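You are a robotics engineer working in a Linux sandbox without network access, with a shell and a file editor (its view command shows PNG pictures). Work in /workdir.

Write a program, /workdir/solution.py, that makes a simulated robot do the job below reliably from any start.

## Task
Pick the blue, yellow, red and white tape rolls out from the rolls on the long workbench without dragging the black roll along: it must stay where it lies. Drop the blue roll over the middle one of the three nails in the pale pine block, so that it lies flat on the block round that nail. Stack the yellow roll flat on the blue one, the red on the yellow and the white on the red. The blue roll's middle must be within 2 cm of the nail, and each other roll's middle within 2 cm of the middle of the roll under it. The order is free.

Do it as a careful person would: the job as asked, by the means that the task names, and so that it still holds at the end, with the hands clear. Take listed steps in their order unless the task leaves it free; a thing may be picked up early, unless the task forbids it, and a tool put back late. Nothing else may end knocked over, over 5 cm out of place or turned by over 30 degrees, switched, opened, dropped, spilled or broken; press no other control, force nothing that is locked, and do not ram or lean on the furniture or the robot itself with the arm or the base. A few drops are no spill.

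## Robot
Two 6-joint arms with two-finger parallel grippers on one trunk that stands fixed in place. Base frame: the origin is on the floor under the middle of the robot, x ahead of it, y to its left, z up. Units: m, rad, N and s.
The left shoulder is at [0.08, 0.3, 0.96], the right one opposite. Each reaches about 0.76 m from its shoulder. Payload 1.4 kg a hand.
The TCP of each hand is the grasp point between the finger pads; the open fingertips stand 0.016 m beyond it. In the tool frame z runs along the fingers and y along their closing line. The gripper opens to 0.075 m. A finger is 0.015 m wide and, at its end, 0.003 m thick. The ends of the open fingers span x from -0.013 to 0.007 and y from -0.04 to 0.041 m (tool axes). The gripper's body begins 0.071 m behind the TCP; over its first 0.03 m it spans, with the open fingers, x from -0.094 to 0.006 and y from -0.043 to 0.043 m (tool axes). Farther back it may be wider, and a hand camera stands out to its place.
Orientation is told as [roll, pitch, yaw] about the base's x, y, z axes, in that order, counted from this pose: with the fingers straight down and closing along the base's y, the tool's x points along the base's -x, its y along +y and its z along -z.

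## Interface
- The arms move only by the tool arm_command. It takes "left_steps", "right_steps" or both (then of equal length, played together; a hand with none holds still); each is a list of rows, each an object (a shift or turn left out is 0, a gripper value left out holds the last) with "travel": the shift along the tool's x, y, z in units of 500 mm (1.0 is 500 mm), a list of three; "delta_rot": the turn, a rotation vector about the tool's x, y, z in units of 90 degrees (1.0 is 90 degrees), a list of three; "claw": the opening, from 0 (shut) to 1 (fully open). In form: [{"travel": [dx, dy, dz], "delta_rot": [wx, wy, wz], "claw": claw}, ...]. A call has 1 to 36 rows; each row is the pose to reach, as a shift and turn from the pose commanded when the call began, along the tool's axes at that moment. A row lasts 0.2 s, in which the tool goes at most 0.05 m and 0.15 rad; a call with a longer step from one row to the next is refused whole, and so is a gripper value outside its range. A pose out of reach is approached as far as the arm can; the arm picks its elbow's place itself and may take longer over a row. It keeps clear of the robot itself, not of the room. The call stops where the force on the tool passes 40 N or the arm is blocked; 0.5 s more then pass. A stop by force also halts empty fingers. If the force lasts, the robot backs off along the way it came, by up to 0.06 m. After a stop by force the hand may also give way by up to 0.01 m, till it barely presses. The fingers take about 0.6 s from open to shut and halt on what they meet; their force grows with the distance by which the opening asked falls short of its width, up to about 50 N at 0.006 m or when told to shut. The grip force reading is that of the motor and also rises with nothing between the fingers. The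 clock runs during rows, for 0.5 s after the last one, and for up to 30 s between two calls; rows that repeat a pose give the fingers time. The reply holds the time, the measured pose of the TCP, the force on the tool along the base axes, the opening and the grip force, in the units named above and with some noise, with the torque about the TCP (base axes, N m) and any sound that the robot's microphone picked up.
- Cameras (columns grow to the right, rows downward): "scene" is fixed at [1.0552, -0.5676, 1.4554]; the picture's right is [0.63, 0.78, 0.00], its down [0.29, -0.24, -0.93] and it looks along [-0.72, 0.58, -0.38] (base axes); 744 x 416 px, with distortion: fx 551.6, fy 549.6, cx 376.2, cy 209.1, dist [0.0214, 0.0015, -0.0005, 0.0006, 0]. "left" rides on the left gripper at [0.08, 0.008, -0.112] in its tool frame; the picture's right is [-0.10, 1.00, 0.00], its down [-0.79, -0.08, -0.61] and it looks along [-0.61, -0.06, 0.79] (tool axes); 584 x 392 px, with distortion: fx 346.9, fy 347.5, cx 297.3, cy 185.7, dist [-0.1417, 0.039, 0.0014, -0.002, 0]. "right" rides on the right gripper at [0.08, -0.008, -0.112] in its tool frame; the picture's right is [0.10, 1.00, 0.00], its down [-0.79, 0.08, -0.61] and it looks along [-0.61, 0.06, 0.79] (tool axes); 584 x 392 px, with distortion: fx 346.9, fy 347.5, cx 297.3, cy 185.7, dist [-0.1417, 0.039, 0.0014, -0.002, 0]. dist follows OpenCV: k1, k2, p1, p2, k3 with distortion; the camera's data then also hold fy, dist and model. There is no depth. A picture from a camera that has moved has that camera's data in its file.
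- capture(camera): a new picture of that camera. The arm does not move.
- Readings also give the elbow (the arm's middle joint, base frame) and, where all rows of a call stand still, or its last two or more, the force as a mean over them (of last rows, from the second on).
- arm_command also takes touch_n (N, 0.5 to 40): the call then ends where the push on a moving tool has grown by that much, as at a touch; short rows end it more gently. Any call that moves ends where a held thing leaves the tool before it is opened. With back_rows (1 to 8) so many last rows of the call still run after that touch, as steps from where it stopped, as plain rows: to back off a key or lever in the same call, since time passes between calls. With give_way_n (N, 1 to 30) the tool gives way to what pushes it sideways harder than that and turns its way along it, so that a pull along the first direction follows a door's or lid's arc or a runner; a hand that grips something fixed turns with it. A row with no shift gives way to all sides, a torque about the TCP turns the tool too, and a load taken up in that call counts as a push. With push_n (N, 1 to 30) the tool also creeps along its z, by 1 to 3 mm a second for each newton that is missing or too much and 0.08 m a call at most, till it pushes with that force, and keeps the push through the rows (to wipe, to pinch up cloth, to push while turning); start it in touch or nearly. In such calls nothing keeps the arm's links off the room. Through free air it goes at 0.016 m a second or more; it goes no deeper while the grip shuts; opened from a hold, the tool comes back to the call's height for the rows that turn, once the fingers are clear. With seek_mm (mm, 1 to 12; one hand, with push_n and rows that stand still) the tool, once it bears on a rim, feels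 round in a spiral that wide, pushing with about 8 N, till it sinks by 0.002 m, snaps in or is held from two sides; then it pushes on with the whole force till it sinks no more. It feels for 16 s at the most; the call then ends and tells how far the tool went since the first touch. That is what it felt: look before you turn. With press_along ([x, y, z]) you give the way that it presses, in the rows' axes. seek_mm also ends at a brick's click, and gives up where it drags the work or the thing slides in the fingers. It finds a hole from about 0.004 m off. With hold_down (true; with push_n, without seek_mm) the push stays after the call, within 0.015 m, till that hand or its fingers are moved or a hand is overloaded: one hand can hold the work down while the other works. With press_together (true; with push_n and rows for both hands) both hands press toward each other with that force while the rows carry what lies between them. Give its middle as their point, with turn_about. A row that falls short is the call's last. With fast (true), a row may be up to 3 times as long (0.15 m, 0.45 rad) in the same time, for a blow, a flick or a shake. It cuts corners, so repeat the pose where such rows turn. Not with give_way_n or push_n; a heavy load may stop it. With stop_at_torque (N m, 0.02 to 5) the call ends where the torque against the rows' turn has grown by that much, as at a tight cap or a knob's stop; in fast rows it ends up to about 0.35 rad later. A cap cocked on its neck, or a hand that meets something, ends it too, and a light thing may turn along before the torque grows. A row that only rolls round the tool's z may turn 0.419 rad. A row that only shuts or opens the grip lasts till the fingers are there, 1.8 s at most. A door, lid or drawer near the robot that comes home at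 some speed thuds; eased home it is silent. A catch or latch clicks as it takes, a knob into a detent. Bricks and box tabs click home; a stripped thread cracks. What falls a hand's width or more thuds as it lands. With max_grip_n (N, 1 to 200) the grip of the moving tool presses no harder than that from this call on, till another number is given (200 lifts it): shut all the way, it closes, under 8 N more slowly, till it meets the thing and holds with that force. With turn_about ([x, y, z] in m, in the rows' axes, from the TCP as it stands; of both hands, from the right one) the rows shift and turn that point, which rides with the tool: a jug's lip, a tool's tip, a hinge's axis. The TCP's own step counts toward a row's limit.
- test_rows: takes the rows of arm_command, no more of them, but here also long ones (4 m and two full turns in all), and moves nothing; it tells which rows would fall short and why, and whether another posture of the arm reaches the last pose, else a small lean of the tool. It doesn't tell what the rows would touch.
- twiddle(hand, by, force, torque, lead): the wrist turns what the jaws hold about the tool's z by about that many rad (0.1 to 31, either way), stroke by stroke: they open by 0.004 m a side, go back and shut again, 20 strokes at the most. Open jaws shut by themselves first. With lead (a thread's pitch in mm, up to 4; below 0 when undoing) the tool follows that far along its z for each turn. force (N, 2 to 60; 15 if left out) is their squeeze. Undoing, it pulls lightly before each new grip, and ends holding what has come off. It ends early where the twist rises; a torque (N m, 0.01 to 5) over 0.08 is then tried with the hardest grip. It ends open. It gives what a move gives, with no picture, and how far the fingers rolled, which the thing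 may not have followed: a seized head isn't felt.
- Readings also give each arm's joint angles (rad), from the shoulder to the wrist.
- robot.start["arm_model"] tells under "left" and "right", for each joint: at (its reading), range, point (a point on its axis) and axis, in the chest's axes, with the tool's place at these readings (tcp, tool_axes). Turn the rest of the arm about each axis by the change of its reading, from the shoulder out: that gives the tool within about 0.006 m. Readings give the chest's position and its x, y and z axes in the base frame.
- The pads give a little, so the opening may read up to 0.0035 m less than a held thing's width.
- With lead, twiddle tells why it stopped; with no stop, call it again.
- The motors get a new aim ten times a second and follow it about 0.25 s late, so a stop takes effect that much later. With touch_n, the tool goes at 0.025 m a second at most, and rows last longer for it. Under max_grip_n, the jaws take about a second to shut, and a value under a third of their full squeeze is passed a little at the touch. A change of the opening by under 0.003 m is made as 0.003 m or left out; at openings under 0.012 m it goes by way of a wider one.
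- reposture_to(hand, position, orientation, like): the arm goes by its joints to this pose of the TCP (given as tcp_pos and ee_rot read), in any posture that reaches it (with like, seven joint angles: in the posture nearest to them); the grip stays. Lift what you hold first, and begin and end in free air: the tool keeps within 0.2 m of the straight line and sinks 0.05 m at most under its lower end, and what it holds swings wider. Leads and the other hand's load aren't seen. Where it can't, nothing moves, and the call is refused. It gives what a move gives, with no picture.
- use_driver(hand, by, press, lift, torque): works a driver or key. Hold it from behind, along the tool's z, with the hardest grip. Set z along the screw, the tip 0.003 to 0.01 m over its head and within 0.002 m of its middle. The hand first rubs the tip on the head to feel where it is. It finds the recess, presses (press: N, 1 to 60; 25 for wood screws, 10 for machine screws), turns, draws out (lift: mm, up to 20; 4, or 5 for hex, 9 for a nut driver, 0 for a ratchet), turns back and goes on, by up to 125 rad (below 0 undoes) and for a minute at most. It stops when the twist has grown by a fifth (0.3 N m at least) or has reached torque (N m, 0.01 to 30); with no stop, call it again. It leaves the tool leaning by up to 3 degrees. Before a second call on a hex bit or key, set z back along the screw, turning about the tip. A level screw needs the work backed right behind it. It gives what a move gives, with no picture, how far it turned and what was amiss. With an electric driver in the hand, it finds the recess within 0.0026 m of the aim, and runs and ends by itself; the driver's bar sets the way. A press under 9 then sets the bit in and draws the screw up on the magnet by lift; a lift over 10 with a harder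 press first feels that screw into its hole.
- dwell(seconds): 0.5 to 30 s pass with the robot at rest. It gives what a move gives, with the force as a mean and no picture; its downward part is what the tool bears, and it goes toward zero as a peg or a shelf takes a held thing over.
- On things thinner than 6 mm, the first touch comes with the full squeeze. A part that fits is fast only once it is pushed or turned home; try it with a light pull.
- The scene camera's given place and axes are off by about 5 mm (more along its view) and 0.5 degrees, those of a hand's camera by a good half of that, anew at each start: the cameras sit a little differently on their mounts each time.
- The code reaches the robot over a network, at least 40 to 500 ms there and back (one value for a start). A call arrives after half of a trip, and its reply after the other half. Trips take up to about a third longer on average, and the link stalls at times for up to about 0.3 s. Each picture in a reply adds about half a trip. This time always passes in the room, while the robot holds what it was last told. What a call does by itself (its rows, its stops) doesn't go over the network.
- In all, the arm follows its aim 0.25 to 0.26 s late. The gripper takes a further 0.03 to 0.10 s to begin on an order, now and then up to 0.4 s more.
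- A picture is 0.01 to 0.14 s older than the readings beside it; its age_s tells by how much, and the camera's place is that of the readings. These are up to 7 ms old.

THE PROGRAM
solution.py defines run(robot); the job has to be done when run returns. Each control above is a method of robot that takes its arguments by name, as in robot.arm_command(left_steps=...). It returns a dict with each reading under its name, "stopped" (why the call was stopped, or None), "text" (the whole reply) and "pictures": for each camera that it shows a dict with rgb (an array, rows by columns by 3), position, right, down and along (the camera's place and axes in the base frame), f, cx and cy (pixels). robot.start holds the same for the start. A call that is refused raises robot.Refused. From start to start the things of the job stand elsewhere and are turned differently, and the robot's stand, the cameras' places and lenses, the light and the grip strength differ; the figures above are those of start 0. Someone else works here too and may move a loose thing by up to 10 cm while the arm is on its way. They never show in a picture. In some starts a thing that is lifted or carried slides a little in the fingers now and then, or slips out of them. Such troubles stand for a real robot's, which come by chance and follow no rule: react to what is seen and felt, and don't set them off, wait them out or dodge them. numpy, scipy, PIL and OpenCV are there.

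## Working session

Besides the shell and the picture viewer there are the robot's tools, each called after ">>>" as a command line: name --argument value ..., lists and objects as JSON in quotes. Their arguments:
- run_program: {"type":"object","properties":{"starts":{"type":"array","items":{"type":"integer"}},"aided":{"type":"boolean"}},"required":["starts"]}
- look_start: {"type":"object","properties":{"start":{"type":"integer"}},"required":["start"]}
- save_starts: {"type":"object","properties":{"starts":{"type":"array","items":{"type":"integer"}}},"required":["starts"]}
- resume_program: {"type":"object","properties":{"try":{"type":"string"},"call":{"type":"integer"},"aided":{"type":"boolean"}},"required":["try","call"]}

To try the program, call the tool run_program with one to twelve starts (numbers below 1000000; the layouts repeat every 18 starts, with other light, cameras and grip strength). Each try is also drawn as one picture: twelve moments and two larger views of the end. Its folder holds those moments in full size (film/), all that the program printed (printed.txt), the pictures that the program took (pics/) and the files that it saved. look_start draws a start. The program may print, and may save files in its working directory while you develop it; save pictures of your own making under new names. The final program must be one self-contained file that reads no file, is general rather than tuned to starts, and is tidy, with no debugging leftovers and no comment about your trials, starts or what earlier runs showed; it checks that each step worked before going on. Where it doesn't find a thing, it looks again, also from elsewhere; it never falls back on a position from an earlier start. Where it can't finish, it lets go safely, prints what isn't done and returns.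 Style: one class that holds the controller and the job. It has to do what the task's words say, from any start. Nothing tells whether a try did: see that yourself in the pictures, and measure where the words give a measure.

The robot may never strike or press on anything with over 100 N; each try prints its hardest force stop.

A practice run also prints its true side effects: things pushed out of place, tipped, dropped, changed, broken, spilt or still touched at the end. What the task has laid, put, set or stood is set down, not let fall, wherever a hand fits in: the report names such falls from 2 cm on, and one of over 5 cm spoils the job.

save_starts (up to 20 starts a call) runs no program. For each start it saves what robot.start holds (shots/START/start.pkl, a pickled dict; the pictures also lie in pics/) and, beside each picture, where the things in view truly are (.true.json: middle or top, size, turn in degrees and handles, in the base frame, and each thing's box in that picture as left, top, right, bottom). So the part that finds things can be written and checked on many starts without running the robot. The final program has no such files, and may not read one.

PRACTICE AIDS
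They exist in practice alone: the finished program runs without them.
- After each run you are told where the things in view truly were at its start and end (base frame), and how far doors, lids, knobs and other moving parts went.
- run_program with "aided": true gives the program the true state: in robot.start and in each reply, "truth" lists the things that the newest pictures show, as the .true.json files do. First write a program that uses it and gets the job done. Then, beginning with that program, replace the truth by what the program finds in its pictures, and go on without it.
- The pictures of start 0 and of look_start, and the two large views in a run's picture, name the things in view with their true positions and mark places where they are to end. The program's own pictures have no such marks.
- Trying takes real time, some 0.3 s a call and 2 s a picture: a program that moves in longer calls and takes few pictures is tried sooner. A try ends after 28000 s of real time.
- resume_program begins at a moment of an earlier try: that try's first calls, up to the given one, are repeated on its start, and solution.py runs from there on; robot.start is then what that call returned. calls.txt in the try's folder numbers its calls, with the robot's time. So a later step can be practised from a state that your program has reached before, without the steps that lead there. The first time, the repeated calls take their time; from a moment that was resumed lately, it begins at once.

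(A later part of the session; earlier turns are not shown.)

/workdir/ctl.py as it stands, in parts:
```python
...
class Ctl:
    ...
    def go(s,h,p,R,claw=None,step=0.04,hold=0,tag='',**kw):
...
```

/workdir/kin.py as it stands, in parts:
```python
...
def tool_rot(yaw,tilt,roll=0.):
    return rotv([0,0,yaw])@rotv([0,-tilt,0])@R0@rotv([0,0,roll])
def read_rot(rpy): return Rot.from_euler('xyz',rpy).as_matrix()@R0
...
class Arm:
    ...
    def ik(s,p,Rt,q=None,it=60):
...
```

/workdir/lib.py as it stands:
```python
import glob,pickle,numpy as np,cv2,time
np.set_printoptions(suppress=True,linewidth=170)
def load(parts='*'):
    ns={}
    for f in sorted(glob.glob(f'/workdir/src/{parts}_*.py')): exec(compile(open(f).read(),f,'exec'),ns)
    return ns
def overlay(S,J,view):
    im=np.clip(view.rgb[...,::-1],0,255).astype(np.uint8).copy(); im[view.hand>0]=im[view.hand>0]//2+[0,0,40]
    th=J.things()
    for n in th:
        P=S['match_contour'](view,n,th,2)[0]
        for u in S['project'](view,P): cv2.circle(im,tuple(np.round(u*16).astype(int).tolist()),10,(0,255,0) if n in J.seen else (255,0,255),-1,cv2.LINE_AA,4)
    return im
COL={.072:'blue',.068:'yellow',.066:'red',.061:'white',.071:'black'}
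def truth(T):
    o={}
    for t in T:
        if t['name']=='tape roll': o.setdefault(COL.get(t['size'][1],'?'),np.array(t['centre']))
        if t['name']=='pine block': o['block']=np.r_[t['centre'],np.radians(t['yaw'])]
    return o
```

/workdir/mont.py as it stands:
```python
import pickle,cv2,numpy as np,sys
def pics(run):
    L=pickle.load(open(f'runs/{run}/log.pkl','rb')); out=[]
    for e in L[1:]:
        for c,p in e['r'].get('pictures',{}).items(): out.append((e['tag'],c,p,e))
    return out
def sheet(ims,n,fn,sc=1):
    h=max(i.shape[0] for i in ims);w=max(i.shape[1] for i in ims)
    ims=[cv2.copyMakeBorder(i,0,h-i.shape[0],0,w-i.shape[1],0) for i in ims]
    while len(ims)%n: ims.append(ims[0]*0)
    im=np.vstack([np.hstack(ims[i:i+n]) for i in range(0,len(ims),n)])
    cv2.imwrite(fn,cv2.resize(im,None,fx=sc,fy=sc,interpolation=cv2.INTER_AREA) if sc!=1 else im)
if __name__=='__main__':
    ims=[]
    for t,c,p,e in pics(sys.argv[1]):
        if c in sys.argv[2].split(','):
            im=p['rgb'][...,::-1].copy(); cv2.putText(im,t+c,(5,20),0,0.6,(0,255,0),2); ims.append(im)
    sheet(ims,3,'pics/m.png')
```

```bash
cd /workdir; sed -n '/^\[1[6-9]\]/,$p' runs/007_start3/notes.txt | cut -c1-200 | awk 'NR<=42 || /^\[(7[5-9]|8[0-9]|9[0-9]|10[0-9])\]/' | grep -v 'travel'; python3 show.py 007_start3 72-104
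```

```text
[16]   cmd l 4 t31 lag [-2.1  1.1  4.9] F [-4.  0. -0.] op 0.075 0.0 tcp [0.5152 0.2451 1.031 ] 
[17] look l blo:e65/46/54 blu:e100/100/95 yel:e72/49/91 whi:e55/37/90 bla:e34/51/77
[17]    err blo[ 4 -1  0] blu[2 1 1] yel[3 0 1] red[4 1 0] whi[3 0 1] bla[3 0 0] cam [1.1 0.  0.4] [ 4.  2. -3.]
[18]   cmd l 4 t32 lag [-4.8  1.2 -2.1] F [-4.  1. -1.] op 0.075 0.1 tcp [0.5328 0.242  1.0018] 
[19]   cmd l 1 t33 lag [-1.7  0.9 -2.4] F [-4.  1. -3.] op 0.075 0.1 tcp [0.5386 0.2415 1.0085] 
[20] look l blo:e55/40/36 blu:e100/100/94 yel:e71/50/89 whi:e67/44/90 bla:e49/58/74
[20]    err blo[ 4 -1  0] blu[3 1 1] yel[3 0 0] red[4 1 0] whi[3 0 0] bla[3 0 0] cam [1.2 0.  0.5] [ 4.  2. -3.]
[21]   cmd l 5 t35 lag [-4.   0.7 -0.4] F [-8.  2. -3.] op 0.075 0.0 tcp [0.5552 0.239  0.9902] 
[22]   cmd l 1 t36 lag [-4.1  0.7 -0.2] F [-6.  1. -2.] op 0.075 0.1 tcp [0.5575 0.2392 0.9885] 
[23] look l blo:e56/41/42 blu:e90/100/80 yel:e70/51/91 whi:e70/58/83 bla:e54/71/66
[23]    err blo[ 5 -1  0] blu[3 1 1] yel[3 0 0] red[4 1 0] whi[3 0 0] bla[3 0 1] cam [ 1.2 -0.3  0.5] [ 4.  3. -3.]
[23] miss [ 0.1  0.3 -0.5]
[24]   cmd l 2 t38 lag [-1.5  0.2  1. ] F [-1.  0.  0.] op 0.07 58.9 tcp [0.5602 0.2385 0.9899] 
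[25] look l blu:e90/84/86 blo:e57/39/45 yel:e64/53/91 whi:e70/50/84 bla:e57/66/68
[25]    err blo[ 5 -1  0] blu[3 1 0] yel[3 0 0] red[4 1 0] whi[3 0 0] bla[3 0 1] cam [ 1.1 -0.4  0.6] [ 4.  3. -3.]
[25]    held [ 5.3  0.4 11.8] tilt [ 0.2 -0.6] true [   0.562    0.238    0.978 -180.       0.   ]
[26]   cmd l 4 t40 lag [-1.3  0.6 -2.5] F [-3.  1. -2.] op 0.07 59.2 tcp [0.5604 0.2389 1.0065] 
[27] look l blu:e84/84/88 blo:e49/40/39 yel:e85/86/87 whi:e33/29/86 bla:e19/46/0,u100/46/74
[27]    err blo[ 5 -1  0] blu[3 1 0] yel[3 0 0] red[4 1 0] whi[3 0 0] bla[3 0 1] cam [ 1.1 -0.5  0.6] [ 4.  3. -3.]
[27]    held [ 5.6  0.3 11.5] tilt [0.2 0.1] true [   0.562    0.238    0.995 -180.       0.   ]
[27] put ease 1.00
[28]   cmd l 11 t43 lag [-1.6  4.2 -1.8] F [-10.   6.  -6.] op 0.07 59.0 tcp [0.5513 0.037  1.0516] 
[29] look l blu:e90/84/84 blo:e100/43/63
[29]    err blo[ 5 -2  0] blu[ 4 -1  0] yel[ 4 -1  0] red[4 0 0] whi[3 0 0] bla[3 0 1] cam [ 1.2 -0.3  0.2] [ 7.  3. -3.]
[29]    held [ 5.6  0.2 11.5] tilt [-0.2  1. ] true [  0.554   0.036   1.039 160.      1.   ]
[30]   cmd l 1 t44 lag [-0.   2.3 -1.7] F [ 2. -1.  2.] op 0.07 59.0 tcp [0.5544 0.0306 1.0485] 
[31] look l blu:e91/83/84 blo:e105/43/59
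[31]    err blo[ 5 -2  0] blu[ 4 -1  0] yel[ 4 -1  0] red[5 0 0] whi[3 0 0] bla[3 0 1] cam [ 1.2 -0.3  0.2] [ 8.  3. -4.]
[31]    held [ 5.6  0.2 11.5] tilt [-0.3  0.3] true [  0.554   0.029   1.036 159.      1.   ]
[32]   cmd l 6 t47 lag [ 0.2  0.6 -6.6] F [ 7. -4.  2.] op 0.07 58.7 tcp [0.5531 0.0309 1.0125] 
[33]   cmd l 1 t48 lag [ 0.9  0.1 -9.4] F [10. -5.  3.] op 0.07 59.3 tcp [0.5535 0.032  1.0145] 
[34] look l blu:e94/84/84 blo:e86/47/63
[34]    err blo[ 5 -2  0] blu[4 0 0] yel[ 4 -1  0] red[5 0 0] whi[ 3 -1  0] bla[3 0 1] cam [ 1.2 -0.3  0.2] [ 6.  3. -5.]
[34]    held [ 5.4  0.2 11.8] tilt [ 0.3 -0.3] true [  0.553   0.03    1.002 159.      1.   ]
[35]   cmd l 2 t49 lag [ 0.3  0.1 -8. ] F [ 7. -4.  2.] op 0.07 58.5 tcp [0.552  0.0327 1.0119] 
[36] look l blu:e94/84/88 blo:e88/47/62
[36]    err blo[ 5 -1  0] blu[ 4 -1  0] yel[ 4 -1  0] red[5 0 0] whi[ 3 -1  0] bla[3 0 1] cam [ 1.2 -0.4  0.3] [ 6.  2. -5.]
[36]    held [ 5.3  0.2 12. ] tilt [ 0.4 -0.3] true [  0.552   0.031   1.    159.      1.   ]
[37]   cmd l 2 t50 lag [ 0.4 -0.2 -5.7] F [ 6. -2.  2.] op 0.075 0.0 tcp [0.5519 0.0318 1.0144] 
[38] look l blo:e73/46/61 blu:e100/100/92
[38]    err blo[ 6 -1  0] blu[5 0 1] yel[5 0 0] red[5 1 0] whi[4 0 0] bla[4 0 1] cam [ 1.2 -0.3  0.3] [ 7.  3. -5.]
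[75]   cmd l 4 t88 lag [-0.1  0.3  5.5] F [-0.  0.  2.] op 0.075 0.2 tcp [0.5669 0.2303 0.9924] 
[76] look l blo!:e38/41/50,u100/41/51 blu:e48/49/91 yel:e45/49/92 red:e61/66/94 whi:e92/86/88 bla:e36/70/70
[76]    err blo[ 6 -2  0] blu[5 0 1] yel[ 5 -1  1] red[6 0 0] whi[5 1 0] bla[5 0 0] cam [ 1.3 -0.7 -0.1] [ 8.  4. -3.]
[77]   cmd l 3 t89 lag [-3.3  1.5  0.5] F [-2.  1.  0.] op 0.075 0.0 tcp [0.5814 0.225  0.9649] 
[78]   cmd l 1 t90 lag [-1.2  2.1  1.6] F [-5.  1. -0.] op 0.075 0.0 tcp [0.5867 0.2244 0.971 ] 
[79]   cmd l 1 t91 lag [0.6 1.9 2.5] F [-4.  2. -2.] op 0.075 0.1 tcp [0.5865 0.2236 0.9707] 
[80] look l blo:e43/39/54 blu:e35/36/90 yel:e31/27/86 red:e52/64/91 whi:e85/100/81 bla:e62/81/64
[80]    err blo[ 6 -2  0] blu[5 0 1] yel[ 5 -1  1] red[7 1 0] whi[5 1 0] bla[5 0 0] cam [ 1.4 -0.6 -0.1] [ 8.  5. -3.]
[81]   cmd l 5 t93 lag [-3.2  1.6  0.6] F [-5. -0. -2.] op 0.075 0.1 tcp [0.602  0.2168 0.9476] 
[82]   cmd l 1 t94 lag [-1.7  1.2  1.8] F [-9.  1. -2.] op 0.075 0.1 tcp [0.6073 0.2168 0.9506] 
[83] look l blo!:e28/30/34,u100/30/35 red:e33/61/72 whi:e93/95/68 bla:e30/64/55
[83]    err blo[ 6 -2  0] blu[5 0 1] yel[ 5 -1  1] red[6 1 0] whi[5 1 0] bla[5 1 0] cam [ 1.4 -0.5 -0. ] [ 8.  4. -3.]
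[83] miss [-2.3  0.6 -1. ]
[84]   cmd l 2 t96 lag [-1.3  0.6  2.3] F [-2.  1. -0.] op 0.056 59.6 tcp [0.6075 0.2156 0.9512] 
[85] look l red:e75/48/70 blo:e62/36/64 whi!:e34/95/0,u100/95/6 bla!:e33/63/38,u100/63/38
[85]    err blo[ 6 -2  0] blu[5 0 1] yel[ 5 -1  1] red[ 6  0 -1] whi[30  8  0] bla[5 1 0] cam [ 1.4 -0.5 -0. ] [ 8.  4. -3.]
[85]    held [8.6 0.  8.7] tilt [-0.2 -0.4] true [   0.602    0.215    0.94  -168.       0.   ]
[86]   cmd l 4 t97 lag [-1.7  1.  -5.6] F [-3.  1. -2.] op 0.056 58.7 tcp [0.6071 0.2159 0.9634] 
[87] look l red:e74/63/77 blo:e42/41/46 whi!:e-5/82/0,u100/82/3 bla:e42/61/61
[87]    err blo[ 6 -2  0] blu[5 0 1] yel[ 5 -1  1] red[6 1 0] whi[30  8  0] bla[5 1 0] cam [ 1.5 -0.7 -0.1] [ 8.  4. -3.]
[87]    held [ 8.7 -0.1  8.5] tilt [-0.1  0.7] true [   0.601    0.215    0.951 -168.       1.   ]
[87] put ease 1.00
[88]   cmd l 13 t101 lag [-1.9  2.5  1.1] F [-9.  5. -7.] op 0.056 58.9 tcp [0.5542 0.0319 1.0677] 
[89] look l red:e63/80/85 yel:e55/82/79
[89]    err blo[ 6 -2  0] blu[5 0 1] yel[ 5 -1  1] red[5 0 1] whi[30  8  0] bla[5 1 0] cam [ 1.4 -0.6 -0.1] [ 8.  4. -3.]
[89]    held [9.  0.1 8.3] tilt [-0.2  0.5] true [   0.549    0.033    1.056 -178.       1.   ]
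[90]   cmd l 1 t102 lag [-1.4  2.8  2.9] F [ 4. -2.  4.] op 0.056 59.3 tcp [0.5569 0.0293 1.0635] 
[91] look l red:e58/80/84 yel:e49/80/77
[91]    err blo[ 6 -2  0] blu[5 0 1] yel[ 5 -1  1] red[5 0 1] whi[30  8  0] bla[5 1 0] cam [ 1.3 -0.6 -0.1] [ 8.  4. -3.]
[91]    held [9.  0.1 8.2] tilt [-0.3 -0. ] true [   0.552    0.03     1.05  -178.       1.   ]
[92]   cmd l 2 t103 lag [ 1.8  0.4 -1.3] F [10. -5.  5.] op 0.056 59.2 tcp [0.5595 0.0266 1.0515] 
[93]   cmd l 1 t104 lag [ 4.8 -1.5 -5.3] F [ 7. -4.  3.] op 0.056 58.5 tcp [0.5593 0.027  1.0516] 
[94]   cmd l 1 t104 lag [ 3.2 -0.8 -7.2] F [ 6. -3.  2.] op 0.056 58.5 tcp [0.5547 0.0297 1.0539] 
[95] look l red:e65/80/86 blo:e66/29/66 blu:e62/34/93 yel:e36/58/74
[95]    err blo[ 6 -2  0] blu[4 0 1] yel[ 5 -1  1] red[4 0 1] whi[30  8  0] bla[5 1 0] cam [ 1.3 -0.7  0. ] [ 8.  4. -4.]
[95]    held [8.9 0.  8.3] tilt [0.3 0.2] true [   0.55     0.029    1.04  -179.       1.   ]
[96]   cmd l 2 t106 lag [ 1.   0.4 -5.4] F [ 4. -2.  3.] op 0.056 59.2 tcp [0.5542 0.0304 1.0505] 
[97] look l red:e67/80/84 blo:e68/32/67 blu:e64/38/92 yel:e29/51/76
[97]    err blo[ 6 -2  0] blu[4 0 1] yel[ 5 -1  1] red[4 0 1] whi[30  8  0] bla[5 1 0] cam [ 1.2 -0.8  0. ] [ 7.  3. -4.]
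[97]    held [ 9.2 -0.   8. ] tilt [ 0.3 -0.1] true [   0.549    0.03     1.038 -179.       1.   ]
[98]   cmd l 2 t107 lag [ 0.8  0.2 -5.5] F [ 2. -2.  0.] op 0.075 0.0 tcp [0.5535 0.0294 1.0506] 
[99] look l blo:e64/32/66 blu:e64/38/92 yel:e28/50/78 red:e87/100/90
[99]    err blo[ 6 -2  0] blu[4 0 2] yel[ 5 -1  1] red[4 1 1] whi[30  8  0] bla[5 1 0] cam [ 1.2 -0.7  0.1] [ 8.  4. -4.]
[100]   cmd l 6 t110 lag [ 5.2 -2.1 -4.2] F [ 5. -3.  2.] op 0.075 0.0 tcp [0.5225 0.047  1.0931] 
[101] look l yel:e25/38/75 red:e97/100/92
[101]    err blo[ 6 -2  0] blu[4 0 1] yel[ 5 -1  1] red[4 1 1] whi[30  8  0] bla[4 1 0] cam [ 1.2 -0.6  0.1] [ 8.  4. -3.]
[101] plan namespace(name='white', hand='left', lean=np.float64(0.8726646259971648), heading=np.float64(0.24896719119723584), spot=None, ease=np.float64(0.9491003061004253), worth=np.float64(0.9491003
[102]   cmd l 8 t112 lag [-0.1 -1.4 -3.8] F [ 4. -3.  4.] op 0.075 0.1 tcp [0.4749 0.1849 1.0353] 
[103] look l blo:e64/42/58 blu:e41/28/96 yel:e14/36/0,u100/36/78 red:e61/57/95 whi!:e72/100/34,u100/100/8 bla:e76/100/84
[103]    err blo[ 6 -1  0] blu[4 0 1] yel[5 0 1] red[4 1 1] whi[30  8  0] bla[ 5  0 -1] cam [ 1.  -0.8  1. ] [ 5.  4. -3.]
```

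View /workdir/pics/m.png

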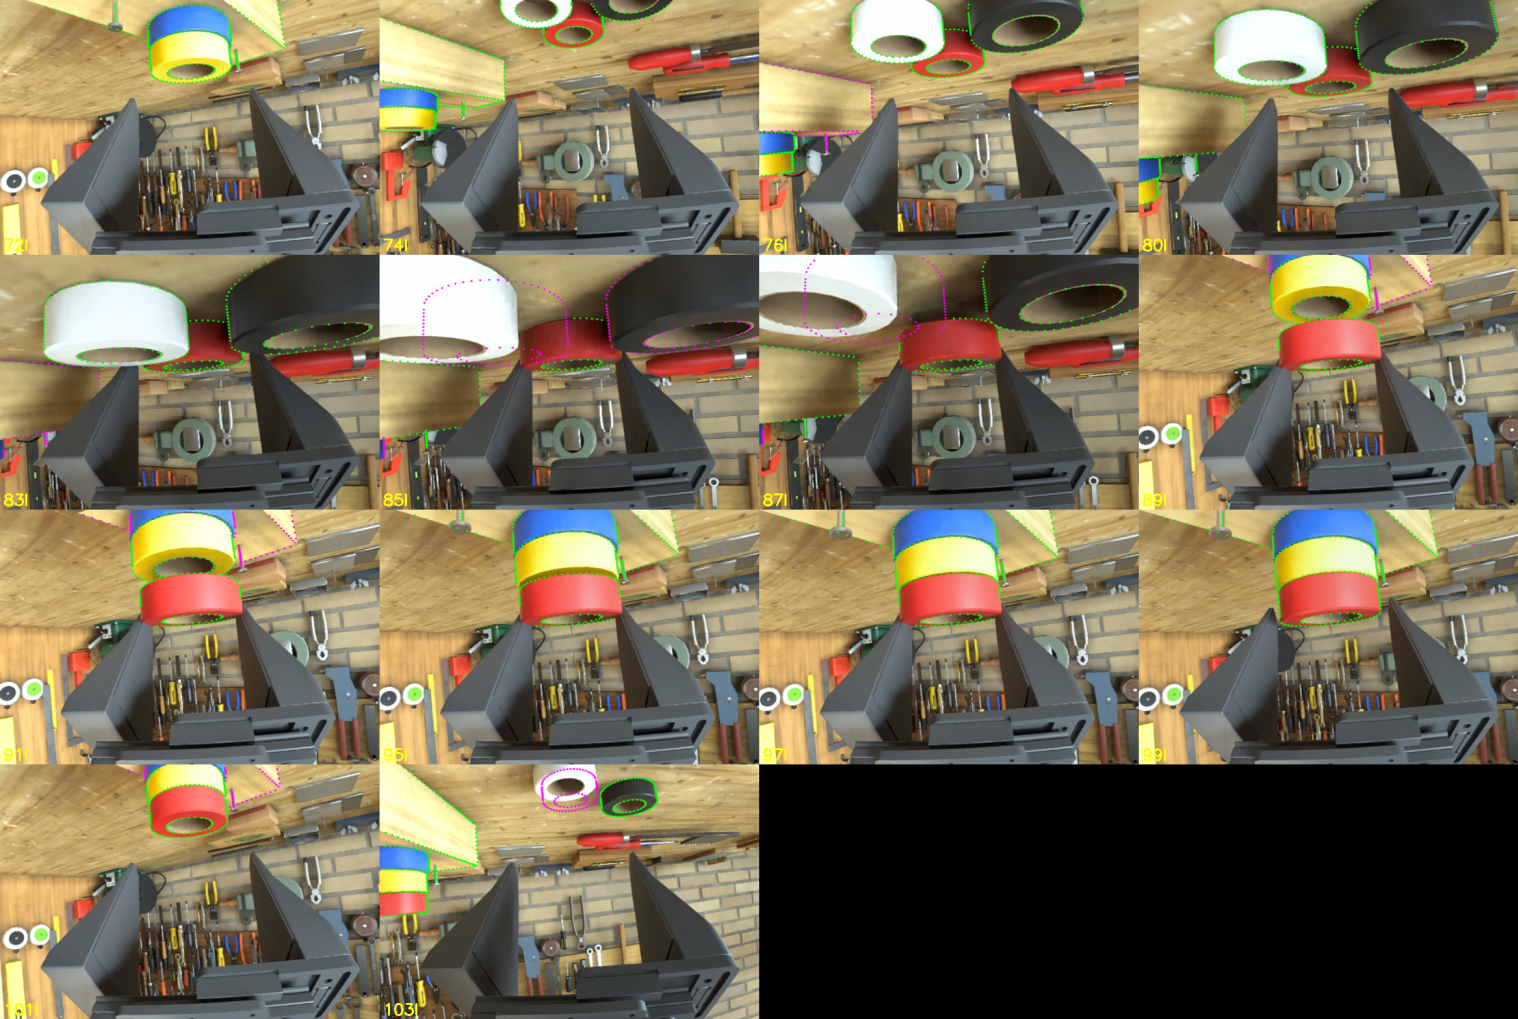

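```bash
cd /workdir; awk '/^\[(7[3-9]|8[0-9]|9[0-9]|10[0-9])\]/' runs/007_start0/notes.txt | cut -c1-220 | grep -v 'travel' | grep -v ' err '; python3 show.py 007_start0 76-110
```

```text
[73] look l blo:e58/51/42 blu:e55/51/85 yel:e42/27/70 red:e62/67/93 whi:e100/99/77 bla:e47/76/62
[74]   cmd l 5 t95 lag [-4.1 -0.8  1.8] F [-8.  3. -2.] op 0.075 0.0 tcp [0.598  0.0666 0.9502] 
[75]   cmd l 1 t96 lag [-1.8 -0.6  3.9] F [ 7. -4.  2.] op 0.075 0.1 tcp [0.6014 0.0682 0.9515] 
[76]   cmd l 1 t97 lag [-1.   0.3  0.2] F [-11.   5.  -3.] op 0.075 0.0 tcp [0.5999 0.0688 0.9457] 
[77]   cmd l 1 t98 lag [-1.   0.6 -3.3] F [-4.  3. -2.] op 0.075 0.0 tcp [0.5992 0.0682 0.9459] 
[78]   cmd l 1 t98 lag [ 0.1  1.2 -2.5] F [10. -5.  3.] op 0.075 0.0 tcp [0.6003 0.0685 0.9502] 
[79] look l blo:e43/54/38 blu:e24/28/92 red:e44/62/87 whi:e97/96/69 bla:e37/62/58
[79] miss [-1.1 -2.2 -0.2]
[80]   cmd l 2 t101 lag [-0.5  0.4 -3.3] F [ 2. -1.  1.] op 0.0566 49.5 tcp [0.6    0.0691 0.9492] 
[81] look l red:e63/50/84 blo:e51/52/40 blu:e25/28/87 whi!:e98/95/7,u100/95/7 bla:e35/64/58
[81]    held [ 4.8  0.1 10.9] tilt [0.4 0.2] true [   0.604    0.066    0.94  -171.       1.   ]
[82]   cmd l 4 t103 lag [-1.9  0.5 -2.1] F [-3.  0. -2.] op 0.0566 50.3 tcp [0.5987 0.0693 0.9704] 
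[83] look l red:e73/78/81 blo:e40/42/45 blu:e35/41/90 yel:e30/27/96 whi!:e69/76/7,u100/76/7 bla!:e33/55/54,u100/55/53
[83]    held [ 5.   0.2 10.5] tilt [0.4 0.6] true [   0.603    0.066    0.961 -171.       1.   ]
[83] put ease 1.00
[84]   cmd l 10 t106 lag [-3.3 -0.8 -5.2] F [ 6. -1.  1.] op 0.0566 50.2 tcp [0.5098 0.2162 0.9703] 
[85] look l red:e59/78/77 whi:e86/100/88 bla!:e61/68/22,u100/68/22
[85]    held [ 5.2  0.1 10.2] tilt [0.6 1.1] true [   0.515    0.216    0.962 -163.       1.   ]
[86]   cmd l 1 t108 lag [-3.4  0.9 -5.2] F [ 4. -0. -0.] op 0.0566 50.0 tcp [0.5133 0.2188 0.9703] 
[87] look l red:e51/78/23,u100/78/78 whi:e87/100/83 bla!:e54/68/21,u100/68/21
[87]    held [ 5.2  0.1 10.1] tilt [-0.3  0.2] true [   0.515    0.212    0.961 -164.       0.   ]
[88]   cmd l 3 t109 lag [-2.   1.6 -1.3] F [2. 1. 1.] op 0.0566 49.5 tcp [0.5148 0.2178 0.9602] 
[89]   cmd l 1 t110 lag [-0.8  1.3  0.8] F [-1.  0.  1.] op 0.0566 49.6 tcp [0.5146 0.2168 0.9584] 
[90] look l red:e58/78/80 blo!:e37/29/23,u100/29/25 whi:e72/100/81 bla!:e45/60/21,u100/60/21
[90]    held [ 4.9  0.3 10.6] tilt [ 0.1 -0.9] true [   0.515    0.211    0.949 -165.       1.   ]
[91]   cmd l 4 t112 lag [-1.1  0.6  4. ] F [-1.  0.  1.] op 0.0566 50.0 tcp [0.5126 0.2162 0.9526] 
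[92] look l red:e78/78/94 blo!:e34/33/25,u100/33/25 whi:e69/100/80 bla!:e45/64/19,u100/64/20
[92]    held [ 4.9  0.3 10.6] tilt [ 0.3 -0.5] true [   0.513    0.21     0.943 -165.       1.   ]
[93]   cmd l 2 t114 lag [-0.2  0.5  3.1] F [-0.  0.  1.] op 0.0747 0.1 tcp [0.5135 0.2161 0.9515] 
[94] look l blo!:e31/30/25,u100/30/26 red:e100/100/91 whi:e65/100/78 bla!:e47/69/19,u100/69/19
[95]   cmd l 6 t117 lag [ 2.8  0.7 -1.6] F [ 6. -1. -0.] op 0.0747 0.1 tcp [0.4773 0.2228 0.9894] 
[96] look l blo!:e44/51/23,u100/51/18 blu:e50/41/85 yel:e49/46/95 red:e100/100/92 whi:e100/100/85 bla:e86/95/76
[96] plan namespace(name='red', hand='right', lean=np.float64(1.1344640137963142), heading=np.float64(0.7569202746402456), spot=None, ease=np.float64(0.8195453097450024), worth=np.float64(0.8195453097450024))
[97]   cmd l 9 t120 lag [ 0.2 -2.  -1.7] F [-5.  1. -5.] op 0.0747 0.0 tcp [0.3802 0.298  1.1082] 
[98]   cmd r 24 t125 lag [ 0.9 -5.6 -0.8] F [-5. -6. -2.] op 0.0749 0.1 tcp [0.4484 0.143  1.0117] 
[99] look r red:e100/100/91 bla:e54/80/78
[100]   cmd r 3 t127 lag [-0.8 -5.4 -0.4] F [-5. -7. -1.] op 0.0749 0.0 tcp [0.4736 0.1729 0.9696] 
[101] look r red:e92/100/85 bla:e80/100/80
[102]   cmd r 3 t129 lag [ 1.  -2.2  7.2] F [-6. -7. -1.] op 0.0749 0.0 tcp [0.4918 0.1962 0.9675] 
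[103]   cmd r 1 t130 lag [ 2.3 -0.4 11.1] F [1. 2. 2.] op 0.0749 0.0 tcp [0.4913 0.1947 0.9638] 
[104]   cmd r 1 t130 lag [ 2.4 -0.4 10.4] F [1. 2. 2.] op 0.0749 0.2 tcp [0.4901 0.193  0.9592] 
[105] look r red:e83/100/74 bla:e94/82/84
[106]   cmd r 5 t132 lag [-0.8  0.4  7.9] F [-7. -8. -1.] op 0.0749 0.1 tcp [0.5066 0.2117 0.9447] 
[107]   cmd r 1 t133 lag [-2.2  0.6  5.6] F [-4. -5. -1.] op 0.0749 0.0 tcp [0.5084 0.2112 0.9449] 
[108]   cmd r 1 t134 lag [-1.6  0.2  4.7] F [-3. -3.  1.] op 0.0749 0.1 tcp [0.5103 0.2105 0.9463] 
[109] look r red!:e10/100/0,u100/100/40 bla!:e-29/62/0,u100/62/27
```

View /workdir/pics/m.png

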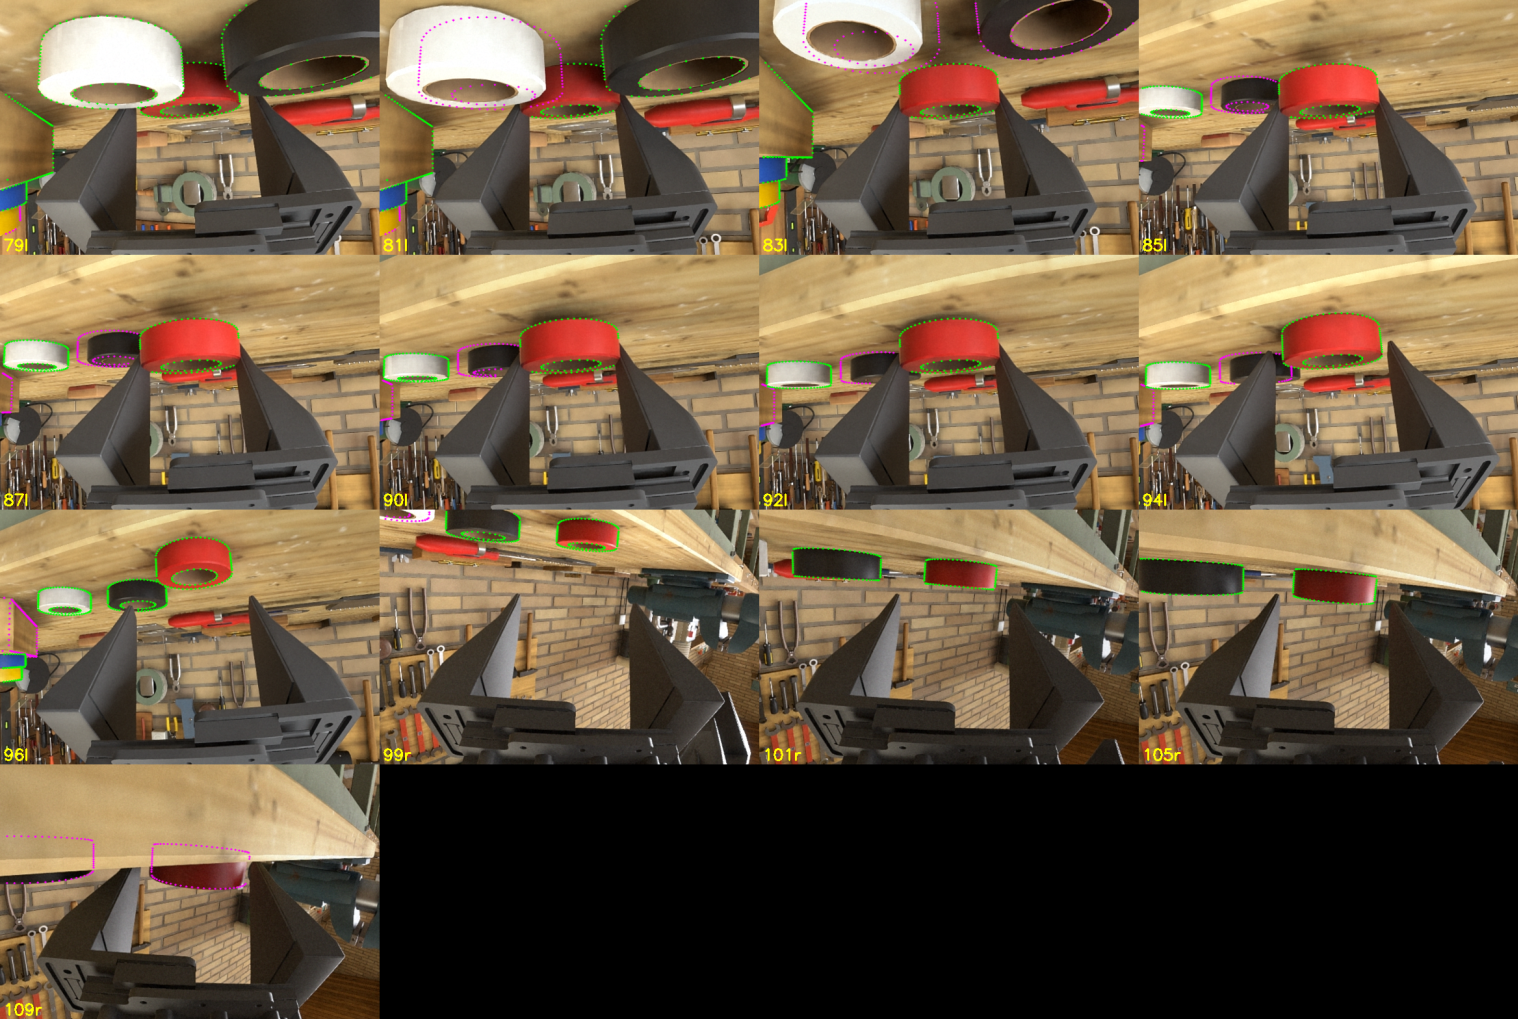

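```bash
cd /workdir; cat > ex3.py <<'E'
def run(robot):
    np.set_printoptions(suppress=True,linewidth=200,precision=1)
    c=Ctl(robot);h='left';out=open('notes.txt','w')
    c.go(h,polar(h,0.26,0,0.99),tool_rot(0,D(10)));c.go(h,polar(h,0.30,0,1.09),tool_rot(0,D(22)))
    R=tool_rot(0,D(55));p=polar(h,0.58,0,1.05)
    c.go(h,p-0.05*R[:,2],R);c.go(h,p,R,step=.01);p0=p.copy();A=c.arm[h];q=None
    def show(t):
        nonlocal q
        r=c.last;pm=np.array(r[h+'_tcp_pos']);q,_=A.ik(c.cmd[h][0],R,q);qr,_=A.ik(pm,read_rot(r[h+'_ee_rot']),q)
        print('%-8s'%t,'cmd',(c.cmd[h][0]-p0)*1e3,'at',(pm-p0)*1e3,'dq',np.round((q-qr)*1e3),'F',np.round(r[h+'_wrist_force']),file=out)
    show('in')
    for k in range(2): c.last=robot.dwell(seconds=1);show('dwell')
    for ax,seq in((2,[2,2,2,2,-2,-2,-2,-2,-2,-2,4]),(1,[2,2,2,-2,-2,-2,-2,2]),(0,[2,2,-2,-2,-2,-2,4])):
        for d in seq:
            p=p+np.eye(3)[ax]*d/1e3;c.go(h,p,R);show('xyz'[ax]+'%+d'%d)
        c.last=robot.dwell(seconds=1);show('dwell')
    for k in range(3): c.go(h,p,R,hold=4);show('hold')
    out.close()
def polar(h,r,az,z): return np.array([0.06+r*np.cos(az),(0.3 if h=='left' else -0.3)+r*np.sin(az),z])
D=np.radians
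E
cat kin.py ctl.py ex3.py > solution.py
```

```text
(no output)
```

>>> run_program --starts '[0,19]' --aided true

```text
start 0: the program ran to its end; ended at 43 s after 38 calls; force stops 0; side effects: none; picture: runs/008_start0/film.png
truly, at the start (base frame, m): tape roll middle [0.56, 0.088, 0.977], turned -180.0 degrees; pine block middle [0.565, -0.11, 0.96], turned -45.0 degrees; tape roll middle [0.555, 0.08, 0.958], turned 180.0 degrees; tape roll middle [0.604, 0.065, 0.939], turned -180.0 degrees; tape roll middle [0.549, 0.055, 0.939], turned -180.0 degrees; tape roll middle [0.57, 0.13, 0.939], turned -180.0 degrees; first started nail middle [0.516, -0.06, 0.995], slid to 0.0 (shut 0.0, open 0.023); second started nail middle [0.565, -0.11, 0.995], slid to 0.0 (shut 0.0, open 0.023); third started nail middle [0.614, -0.16, 0.995], slid to 0.0 (shut 0.0, open 0.023); bench vice spindle handle middle [0.332, 0.695, 0.966], turned to -0.0 degrees (shut 0.0, open 4320.0); hex key middle [0.683, -0.315, 0.706], turned -89.0 degrees; hex key middle [0.683, -0.436, 0.706], turned -92.0 degrees; hex key drawer middle [0.699, -0.41, 0.72], slid to 0.0 (shut 0.0, open 0.296)
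truly, at the end (base frame, m): tape roll middle [0.56, 0.088, 0.977], turned -180.0 degrees; pine block middle [0.565, -0.11, 0.96], turned -45.0 degrees; tape roll middle [0.555, 0.08, 0.958], turned 180.0 degrees; tape roll middle [0.604, 0.065, 0.939], turned -180.0 degrees; tape roll middle [0.549, 0.055, 0.939], turned -180.0 degrees; flat file middle [0.737, 0.25, 0.943], turned -89.0 degrees; flat screwdriver middle [0.792, 0.255, 0.943], turned -91.0 degrees; tape roll middle [0.57, 0.13, 0.939], turned -180.0 degrees; centre punch middle [0.823, 0.29, 0.936], turned -88.0 degrees; steel plate middle [0.81, 0.47, 0.934], turned -92.0 degrees; hinge board middle [0.93, 0.23, 0.947], turned -90.0 degrees; first started nail middle [0.516, -0.06, 0.995], slid to 0.0 (shut 0.0, open 0.023); second started nail middle [0.565, -0.11, 0.995], slid to 0.0 (shut 0.0, open 0.023); third started nail middle [0.614, -0.16, 0.995], slid to 0.0 (shut 0.0, open 0.023); marked plate middle [0.835, -0.01, 0.932], turned -95.0 degrees; bench vice swivel body middle [0.566, 0.695, 1.017], turned to 0.0 degrees (shut -45.0, open 45.0)
truly, parts that move: first started nail slides from 0 (shut) to 23 (open) mm: 0 at the start, 0 to 0 on the way, 0 at the end; second started nail slides from 0 (shut) to 23 (open) mm: 0 at the start, 0 to 0 on the way, 0 at the end; third started nail slides from 0 (shut) to 23 (open) mm: 0 at the start, 0 to 0 on the way, 0 at the end; bench vice spindle handle turns from 0 (shut) to 4320 (open) degrees: -0 at the start, -0 to -0 on the way, -0 at the end; hex key drawer slides from 0 (shut) to 296 (open) mm: 0 at the start, 0 to 0 on the way, 0 at the end; bench vice moving jaw slides from 0 (shut) to 72 (open) mm: -0 at the start, -0 to -0 on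 the way, -0 at the end; bench vice swivel body turns from -45 (shut) to 45 (open) degrees: 0 at the start, 0 to 0 on the way, 0 at the end

start 19: the program ran to its end; ended at 55 s after 38 calls; force stops 0; side effects: none; picture: runs/008_start19/film.png
truly, at the start (base frame, m): tape roll middle [0.56, 0.188, 0.977], turned -180.0 degrees; pine block middle [0.56, -0.012, 0.96], turned -177.0 degrees; tape roll middle [0.555, 0.18, 0.958], turned 180.0 degrees; tape roll middle [0.604, 0.165, 0.939], turned -180.0 degrees; tape roll middle [0.549, 0.155, 0.939], turned -180.0 degrees; tape roll middle [0.57, 0.23, 0.939], turned -180.0 degrees; third started nail middle [0.49, -0.016, 0.995], slid to 0.0 (shut 0.0, open 0.023); second started nail middle [0.56, -0.012, 0.995], slid to 0.0 (shut 0.0, open 0.023); hex key middle [0.683, -0.336, 0.706], turned -92.0 degrees; hex key middle [0.683, -0.215, 0.706], turned -89.0 degrees; hex key drawer middle [0.699, -0.31, 0.72], slid to 0.0 (shut 0.0, open 0.296); flat file middle [0.737, 0.35, 0.943], turned -89.0 degrees; first started nail middle [0.63, -0.008, 0.995], slid to 0.0 (shut 0.0, open 0.023)
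truly, at the end (base frame, m): tape roll middle [0.56, 0.188, 0.977], turned -180.0 degrees; pine block middle [0.56, -0.012, 0.96], turned -177.0 degrees; tape roll middle [0.555, 0.18, 0.958], turned 180.0 degrees; tape roll middle [0.604, 0.165, 0.939], turned -180.0 degrees; tape roll middle [0.549, 0.155, 0.939], turned -180.0 degrees; tape roll middle [0.57, 0.23, 0.939], turned -180.0 degrees; flat file middle [0.737, 0.35, 0.943], turned -89.0 degrees; flat screwdriver middle [0.792, 0.355, 0.943], turned -91.0 degrees; centre punch middle [0.823, 0.39, 0.936], turned -88.0 degrees; second slotted screw middle [0.93, 0.3, 0.965], turned to 0.0 degrees (shut 0.0, open 720.0); first slotted screw middle [0.93, 0.36, 0.965], turned to 0.0 degrees (shut 0.0, open 720.0); marked plate middle [0.835, 0.09, 0.932], turned -95.0 degrees; hinge board middle [0.93, 0.33, 0.947], turned -90.0 degrees; first started nail middle [0.63, -0.008, 0.995], slid to 0.0 (shut 0.0, open 0.023); second started nail middle [0.56, -0.012, 0.995], slid to 0.0 (shut 0.0, open 0.023); steel plate middle [0.81, 0.57, 0.934], turned -92.0 degrees
truly, parts that move: third started nail slides from 0 (shut) to 23 (open) mm: 0 at the start, 0 to 0 on the way, 0 at the end; second started nail slides from 0 (shut) to 23 (open) mm: 0 at the start, 0 to 0 on the way, 0 at the end; hex key drawer slides from 0 (shut) to 296 (open) mm: 0 at the start, 0 to 0 on the way, 0 at the end; first started nail slides from 0 (shut) to 23 (open) mm: 0 at the start, 0 to 0 on the way, 0 at the end; second slotted screw turns from 0 (shut) to 720 (open) degrees: 0 at the start, 0 to 0 on the way, 0 at the end; first slotted screw turns from 0 (shut) to 720 (open) degrees: 0 at the start, 0 to 0 on the way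, 0 at the end
```

```bash
cd /workdir; cat runs/008_start0/notes.txt; cut -c1-100 runs/008_start19/notes.txt
```

```text
in       cmd [0. 0. 0.] at [-3.5 -0.7  0.8] dq [ -0.   7.  -2. -15.   4.   5.] F [-10.   1.  -4.]
dwell    cmd [0. 0. 0.] at [-3.5 -0.9  1. ] dq [ -1.   7.  -1. -16.   4.   5.] F [-5. -0. -1.]
dwell    cmd [0. 0. 0.] at [-3.5 -0.9  1.1] dq [ -1.   7.  -0. -16.   4.   5.] F [-6.  0. -2.]
z+2      cmd [0. 0. 2.] at [-1.3 -0.5  4. ] dq [ -1.   3.   5. -10.   2.   5.] F [-10.  -0.  -5.]
z+2      cmd [0. 0. 4.] at [-1.3 -0.7  4.5] dq [-1.  6. -7.  1.  1.  4.] F [-5. -0. -4.]
z+2      cmd [0. 0. 6.] at [-0.9 -0.4  7.6] dq [-0.  6. -5.  2.  2.  5.] F [-5.  1. -3.]
z+2      cmd [0. 0. 8.] at [-1.1  0.1  8.7] dq [  0.   8. -11.   6.   1.   4.] F [-10.  -1.  -6.]
z-2      cmd [0. 0. 6.] at [-0.7 -0.4  9.8] dq [-0.  5.  3. -3.  2.  5.] F [-5.  0. -2.]
z-2      cmd [0. 0. 4.] at [-0.7  0.1 10. ] dq [ 0.  6. 10. -9.  1.  4.] F [4. 0. 3.]
z-2      cmd [0. 0. 2.] at [-1.1 -0.3  5.4] dq [ -0.   3.   9. -11.   2.   5.] F [2. 0. 2.]
z-2      cmd [0. 0. 0.] at [-0.5 -0.6  5. ] dq [ -1.   3.  12. -11.   2.   5.] F [2. 0. 3.]
z-2      cmd [ 0.  0. -2.] at [-1.5 -0.6 -0.7] dq [ -1.   2.   6. -12.   2.   5.] F [1. 0. 1.]
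z-2      cmd [ 0.  0. -4.] at [-0.9 -0.7 -2.1] dq [ -1.  -0.  11. -14.   1.   5.] F [3. 0. 2.]
z+4      cmd [0. 0. 0.] at [-1.1  0.  -1.3] dq [-0.  1. -3. -3.  1.  4.] F [-5.  0. -2.]
dwell    cmd [0. 0. 0.] at [-1.1  0.  -1.1] dq [-0.  1. -2. -4.  1.  4.] F [-5.  0. -3.]
y+2      cmd [0. 2. 0.] at [-1.2  0.7 -1. ] dq [-3.  3. -6. -1. -2.  2.] F [-2. -1. -1.]
y+2      cmd [0. 4. 0.] at [-0.9  2.9 -1. ] dq [-2.  1. -3. -2. -1.  3.] F [-4. -1. -1.]
y+2      cmd [0. 6. 0.] at [-1.1  4.4 -1.1] dq [-5.  3. -8.  1. -7.  0.] F [-4. -1. -2.]
y-2      cmd [0. 4. 0.] at [-1.   3.7 -0.8] dq [-1.  3. -5. -0. -2.  3.] F [-3.  0. -0.]
y-2      cmd [0. 2. 0.] at [-0.4  1.9  0.5] dq [-0. -0.  4. -5.  2.  6.] F [-12.   1.  -5.]
y-2      cmd [0. 0. 0.] at [0.  1.6 1.8] dq [ 3.  1.  5. -3.  4.  8.] F [-4.  1. -1.]
y-2      cmd [ 0. -2.  0.] at [ 0.3 -0.8  1.6] dq [ 3. -1.  6. -3.  5. 10.] F [-4.  1. -2.]
y+2      cmd [0. 0. 0.] at [-0.1  0.   2. ] dq [ 0.  1.  5. -4.  3.  8.] F [-5.  0. -2.]
dwell    cmd [0. 0. 0.] at [-0.1  0.2  2. ] dq [ 1.  1.  5. -4.  3.  8.] F [-3.  1. -1.]
x+2      cmd [2. 0. 0.] at [0.8 1.1 2.9] dq [ 2.  6. -0. -3.  3.  5.] F [-11.  -0.  -4.]
x+2      cmd [4. 0. 0.] at [ 2.9 -0.4  4.7] dq [-0.  8.  1. -2.  1.  1.] F [-8.  0. -3.]
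x-2      cmd [2. 0. 0.] at [ 2.4 -0.5  2.9] dq [-0. -1. 11. -7.  3.  2.] F [8. 0. 3.]
x-2      cmd [0. 0. 0.] at [ 0.7  0.3 -1.8] dq [ 1. -9. 11. -9.  3.  2.] F [9. 0. 4.]
x-2      cmd [-2.  0.  0.] at [-0.8  0.3 -5.8] dq [  1. -15.   9.  -8.   3.   2.] F [10.  0.  3.]
x-2      cmd [-4.  0.  0.] at [-2.7  1.1 -6.5] dq [  2. -18.  14. -14.   2.   1.] F [11. -0.  4.]
x+4      cmd [0. 0. 0.] at [-1.   0.2 -2.7] dq [  1.  -4.   2. -10.   2.   2.] F [-5.  0. -2.]
dwell    cmd [0. 0. 0.] at [-0.9  0.2 -2.5] dq [ 1. -2. -0. -6.  2.  2.] F [-3.  1. -1.]
hold     cmd [0. 0. 0.] at [-0.9  0.2 -2.3] dq [ 1. -3.  1. -7.  2.  2.] F [-4.  1. -2.]
hold     cmd [0. 0. 0.] at [-0.8  0.2 -2.2] dq [ 1. -3.  2. -8.  2.  2.] F [-3.  0. -3.]
hold     cmd [0. 0. 0.] at [-0.8  0.  -2.2] dq [ 0. -3.  2. -8.  2.  1.] F [-2.  0. -2.]
in       cmd [0. 0. 0.] at [-3.1  0.6  1.3] dq [  0.   7.  -0. -14.  -2.   2.] F [-8.  1. -4.]
dwell    cmd [0. 0. 0.] at [-2.9  0.4  1.6] dq [ -0.   7.   0. -13.  -3.   2.] F [-5. -0. -2.]
dwell    cmd [0. 0. 0.] at [-2.8  0.4  1.7] dq [ -0.   6.   2. -14.  -3.   2.] F [-4.  0. -2.]
z+2      cmd [0. 0. 2.] at [-2.8  0.9  2.1] dq [ 1.  8. -7. -6. -2.  2.] F [-6.  0. -3.]
z+2      cmd [0. 0. 4.] at [-1.6  0.6  4.9] dq [  0.   9. -12.   4.  -1.   3.] F [-9.  1. -4.]
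z+2      cmd [0. 0. 6.] at [-1.1  1.   8. ] dq [  1.  11. -13.   9.  -3.   2.] F [-6.  0. -4.]
z+2      cmd [0. 0. 8.] at [-0.6  1.6 10.2] dq [ 2.  8. -8.  7. -2.  2.] F [-13.  -1.  -6.]
z-2      cmd [0. 0. 6.] at [-0.7  0.2 10.8] dq [-1.  7.  4. -3. -3.  1.] F [-3.  1. -1.]
z-2      cmd [0. 0. 4.] at [-0.5  0.3 11. ] dq [ -0.   5.  15. -11.  -2.   2.] F [ 4. -0.  4.]
z-2      cmd [0. 0. 2.] at [-0.7  0.5  6.4] dq [  0.   3.  10. -10.  -3.   2.] F [2. 0. 2.]
z-2      cmd [0. 0. 0.] at [-0.6  0.   2. ] dq [-1.  2.  5. -7. -2.  2.] F [7. 0. 3.]
z-2      cmd [ 0.  0. -2.] at [-0.4  0.3 -0.2] dq [-0.  1.  6. -6. -2.  2.] F [4. 0. 2.]
z-2      cmd [ 0.  0. -4.] at [-0.9  1.  -4.9] dq [ 1. -1.  3. -9. -1.  3.] F [ 2. -0.  2.]
z+4      cmd [0. 0. 0.] at [-1.   1.  -4.7] dq [  1.   1. -15.   7.  -1.   3.] F [-8.  0. -5.]
dwell    cmd [0. 0. 0.] at [-0.9  0.8 -4.4] dq [  1.   0. -13.   6.  -1.   3.] F [-4. -0. -2.]
y+2      cmd [0. 2. 0.] at [-0.5  1.4 -3.4] dq [ -3.   0. -10.   5.  -5.  -0.] F [-4.  0. -3.]
y+2      cmd [0. 4. 0.] at [-0.6  2.3 -2.7] dq [ -5.   2. -12.   7.  -7.  -3.] F [-4. -0. -2.]
y+2      cmd [0. 6. 0.] at [-0.7  3.8 -2.3] dq [ -6.   2. -11.   5.  -8.  -4.] F [-3. -1. -2.]
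y-2      cmd [0. 4. 0.] at [-0.6  3.5 -2.2] dq [-2.  2. -9.  5. -5. -2.] F [-4. -1. -2.]
y-2      cmd [0. 2. 0.] at [-0.5  2.3 -2.2] dq [-0.  1. -9.  4. -2. -0.] F [-3.  1. -2.]
y-2      cmd [0. 0. 0.] at [-0.7  1.  -2. ] dq [  2.   3. -11.   6.   1.   2.] F [-5.  1. -2.]
y-2      cmd [ 0. -2.  0.] at [-0.8  0.2 -2.3] dq [  4.   3. -11.   6.   3.   5.] F [-4.  1. -2.]
y+2      cmd [0. 0. 0.] at [-0.6  1.3 -1.3] dq [ 2.  1. -5.  1. -1.  2.] F [-10.  -0.  -5.]
dwell    cmd [0. 0. 0.] at [-0.6  0.7  0.1] dq [ 1.  1.  0. -3.  1.  3.] F [-4.  1. -2.]
x+2      cmd [2. 0. 0.] at [0.7 0.5 3. ] dq [ 0.  9. -5.  1. -1.  2.] F [-6. -0. -3.]
x+2      cmd [4. 0. 0.] at [2.7 0.6 5.2] dq [ 1. 11. -3.  0.  0.  2.] F [-8. -0. -4.]
x-2      cmd [2. 0. 0.] at [2.6 0.4 5.7] dq [ 1.  2. 14. -6. -0.  2.] F [ 3. -0.  3.]
x-2      cmd [0. 0. 0.] at [ 0.1  0.8 -4. ] dq [ 2. -8.  4. -6.  2.  3.] F [5. 0. 2.]
x-2      cmd [-2.  0.  0.] at [-0.9  0.7 -5.8] dq [  1. -14.   8.  -8.   1.   3.] F [8. 0. 2.]
x-2      cmd [-4.  0.  0.] at [-2.2  0.  -5.4] dq [ -0. -18.  15. -11.   0.   2.] F [12.  2.  5.]
x+4      cmd [0. 0. 0.] at [-1.6 -0.1 -4.7] dq [ -0.  -0. -10.  -2.  -0.   2.] F [-10.   0.  -5.]
dwell    cmd [0. 0. 0.] at [-0.9  0.2 -2.6] dq [-0. -0. -5. -2. -1.  2.] F [-4.  0. -1.]
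hold     cmd [0. 0. 0.] at [-0.8  0.1 -2.4] dq [-0. -1. -3. -3. -1.  2.] F [-3.  1. -2.]
hold     cmd [0. 0. 0.] at [-0.8  0.1 -2.2] dq [-0. -1. -2. -4. -1.  2.] F [-3.  0. -2.]
hold     cmd [0. 0. 0.] at [-0.7  0.1 -1.9] dq [-0. -1. -2. -3. -1.  2.] F [-2.  1. -3.]
```

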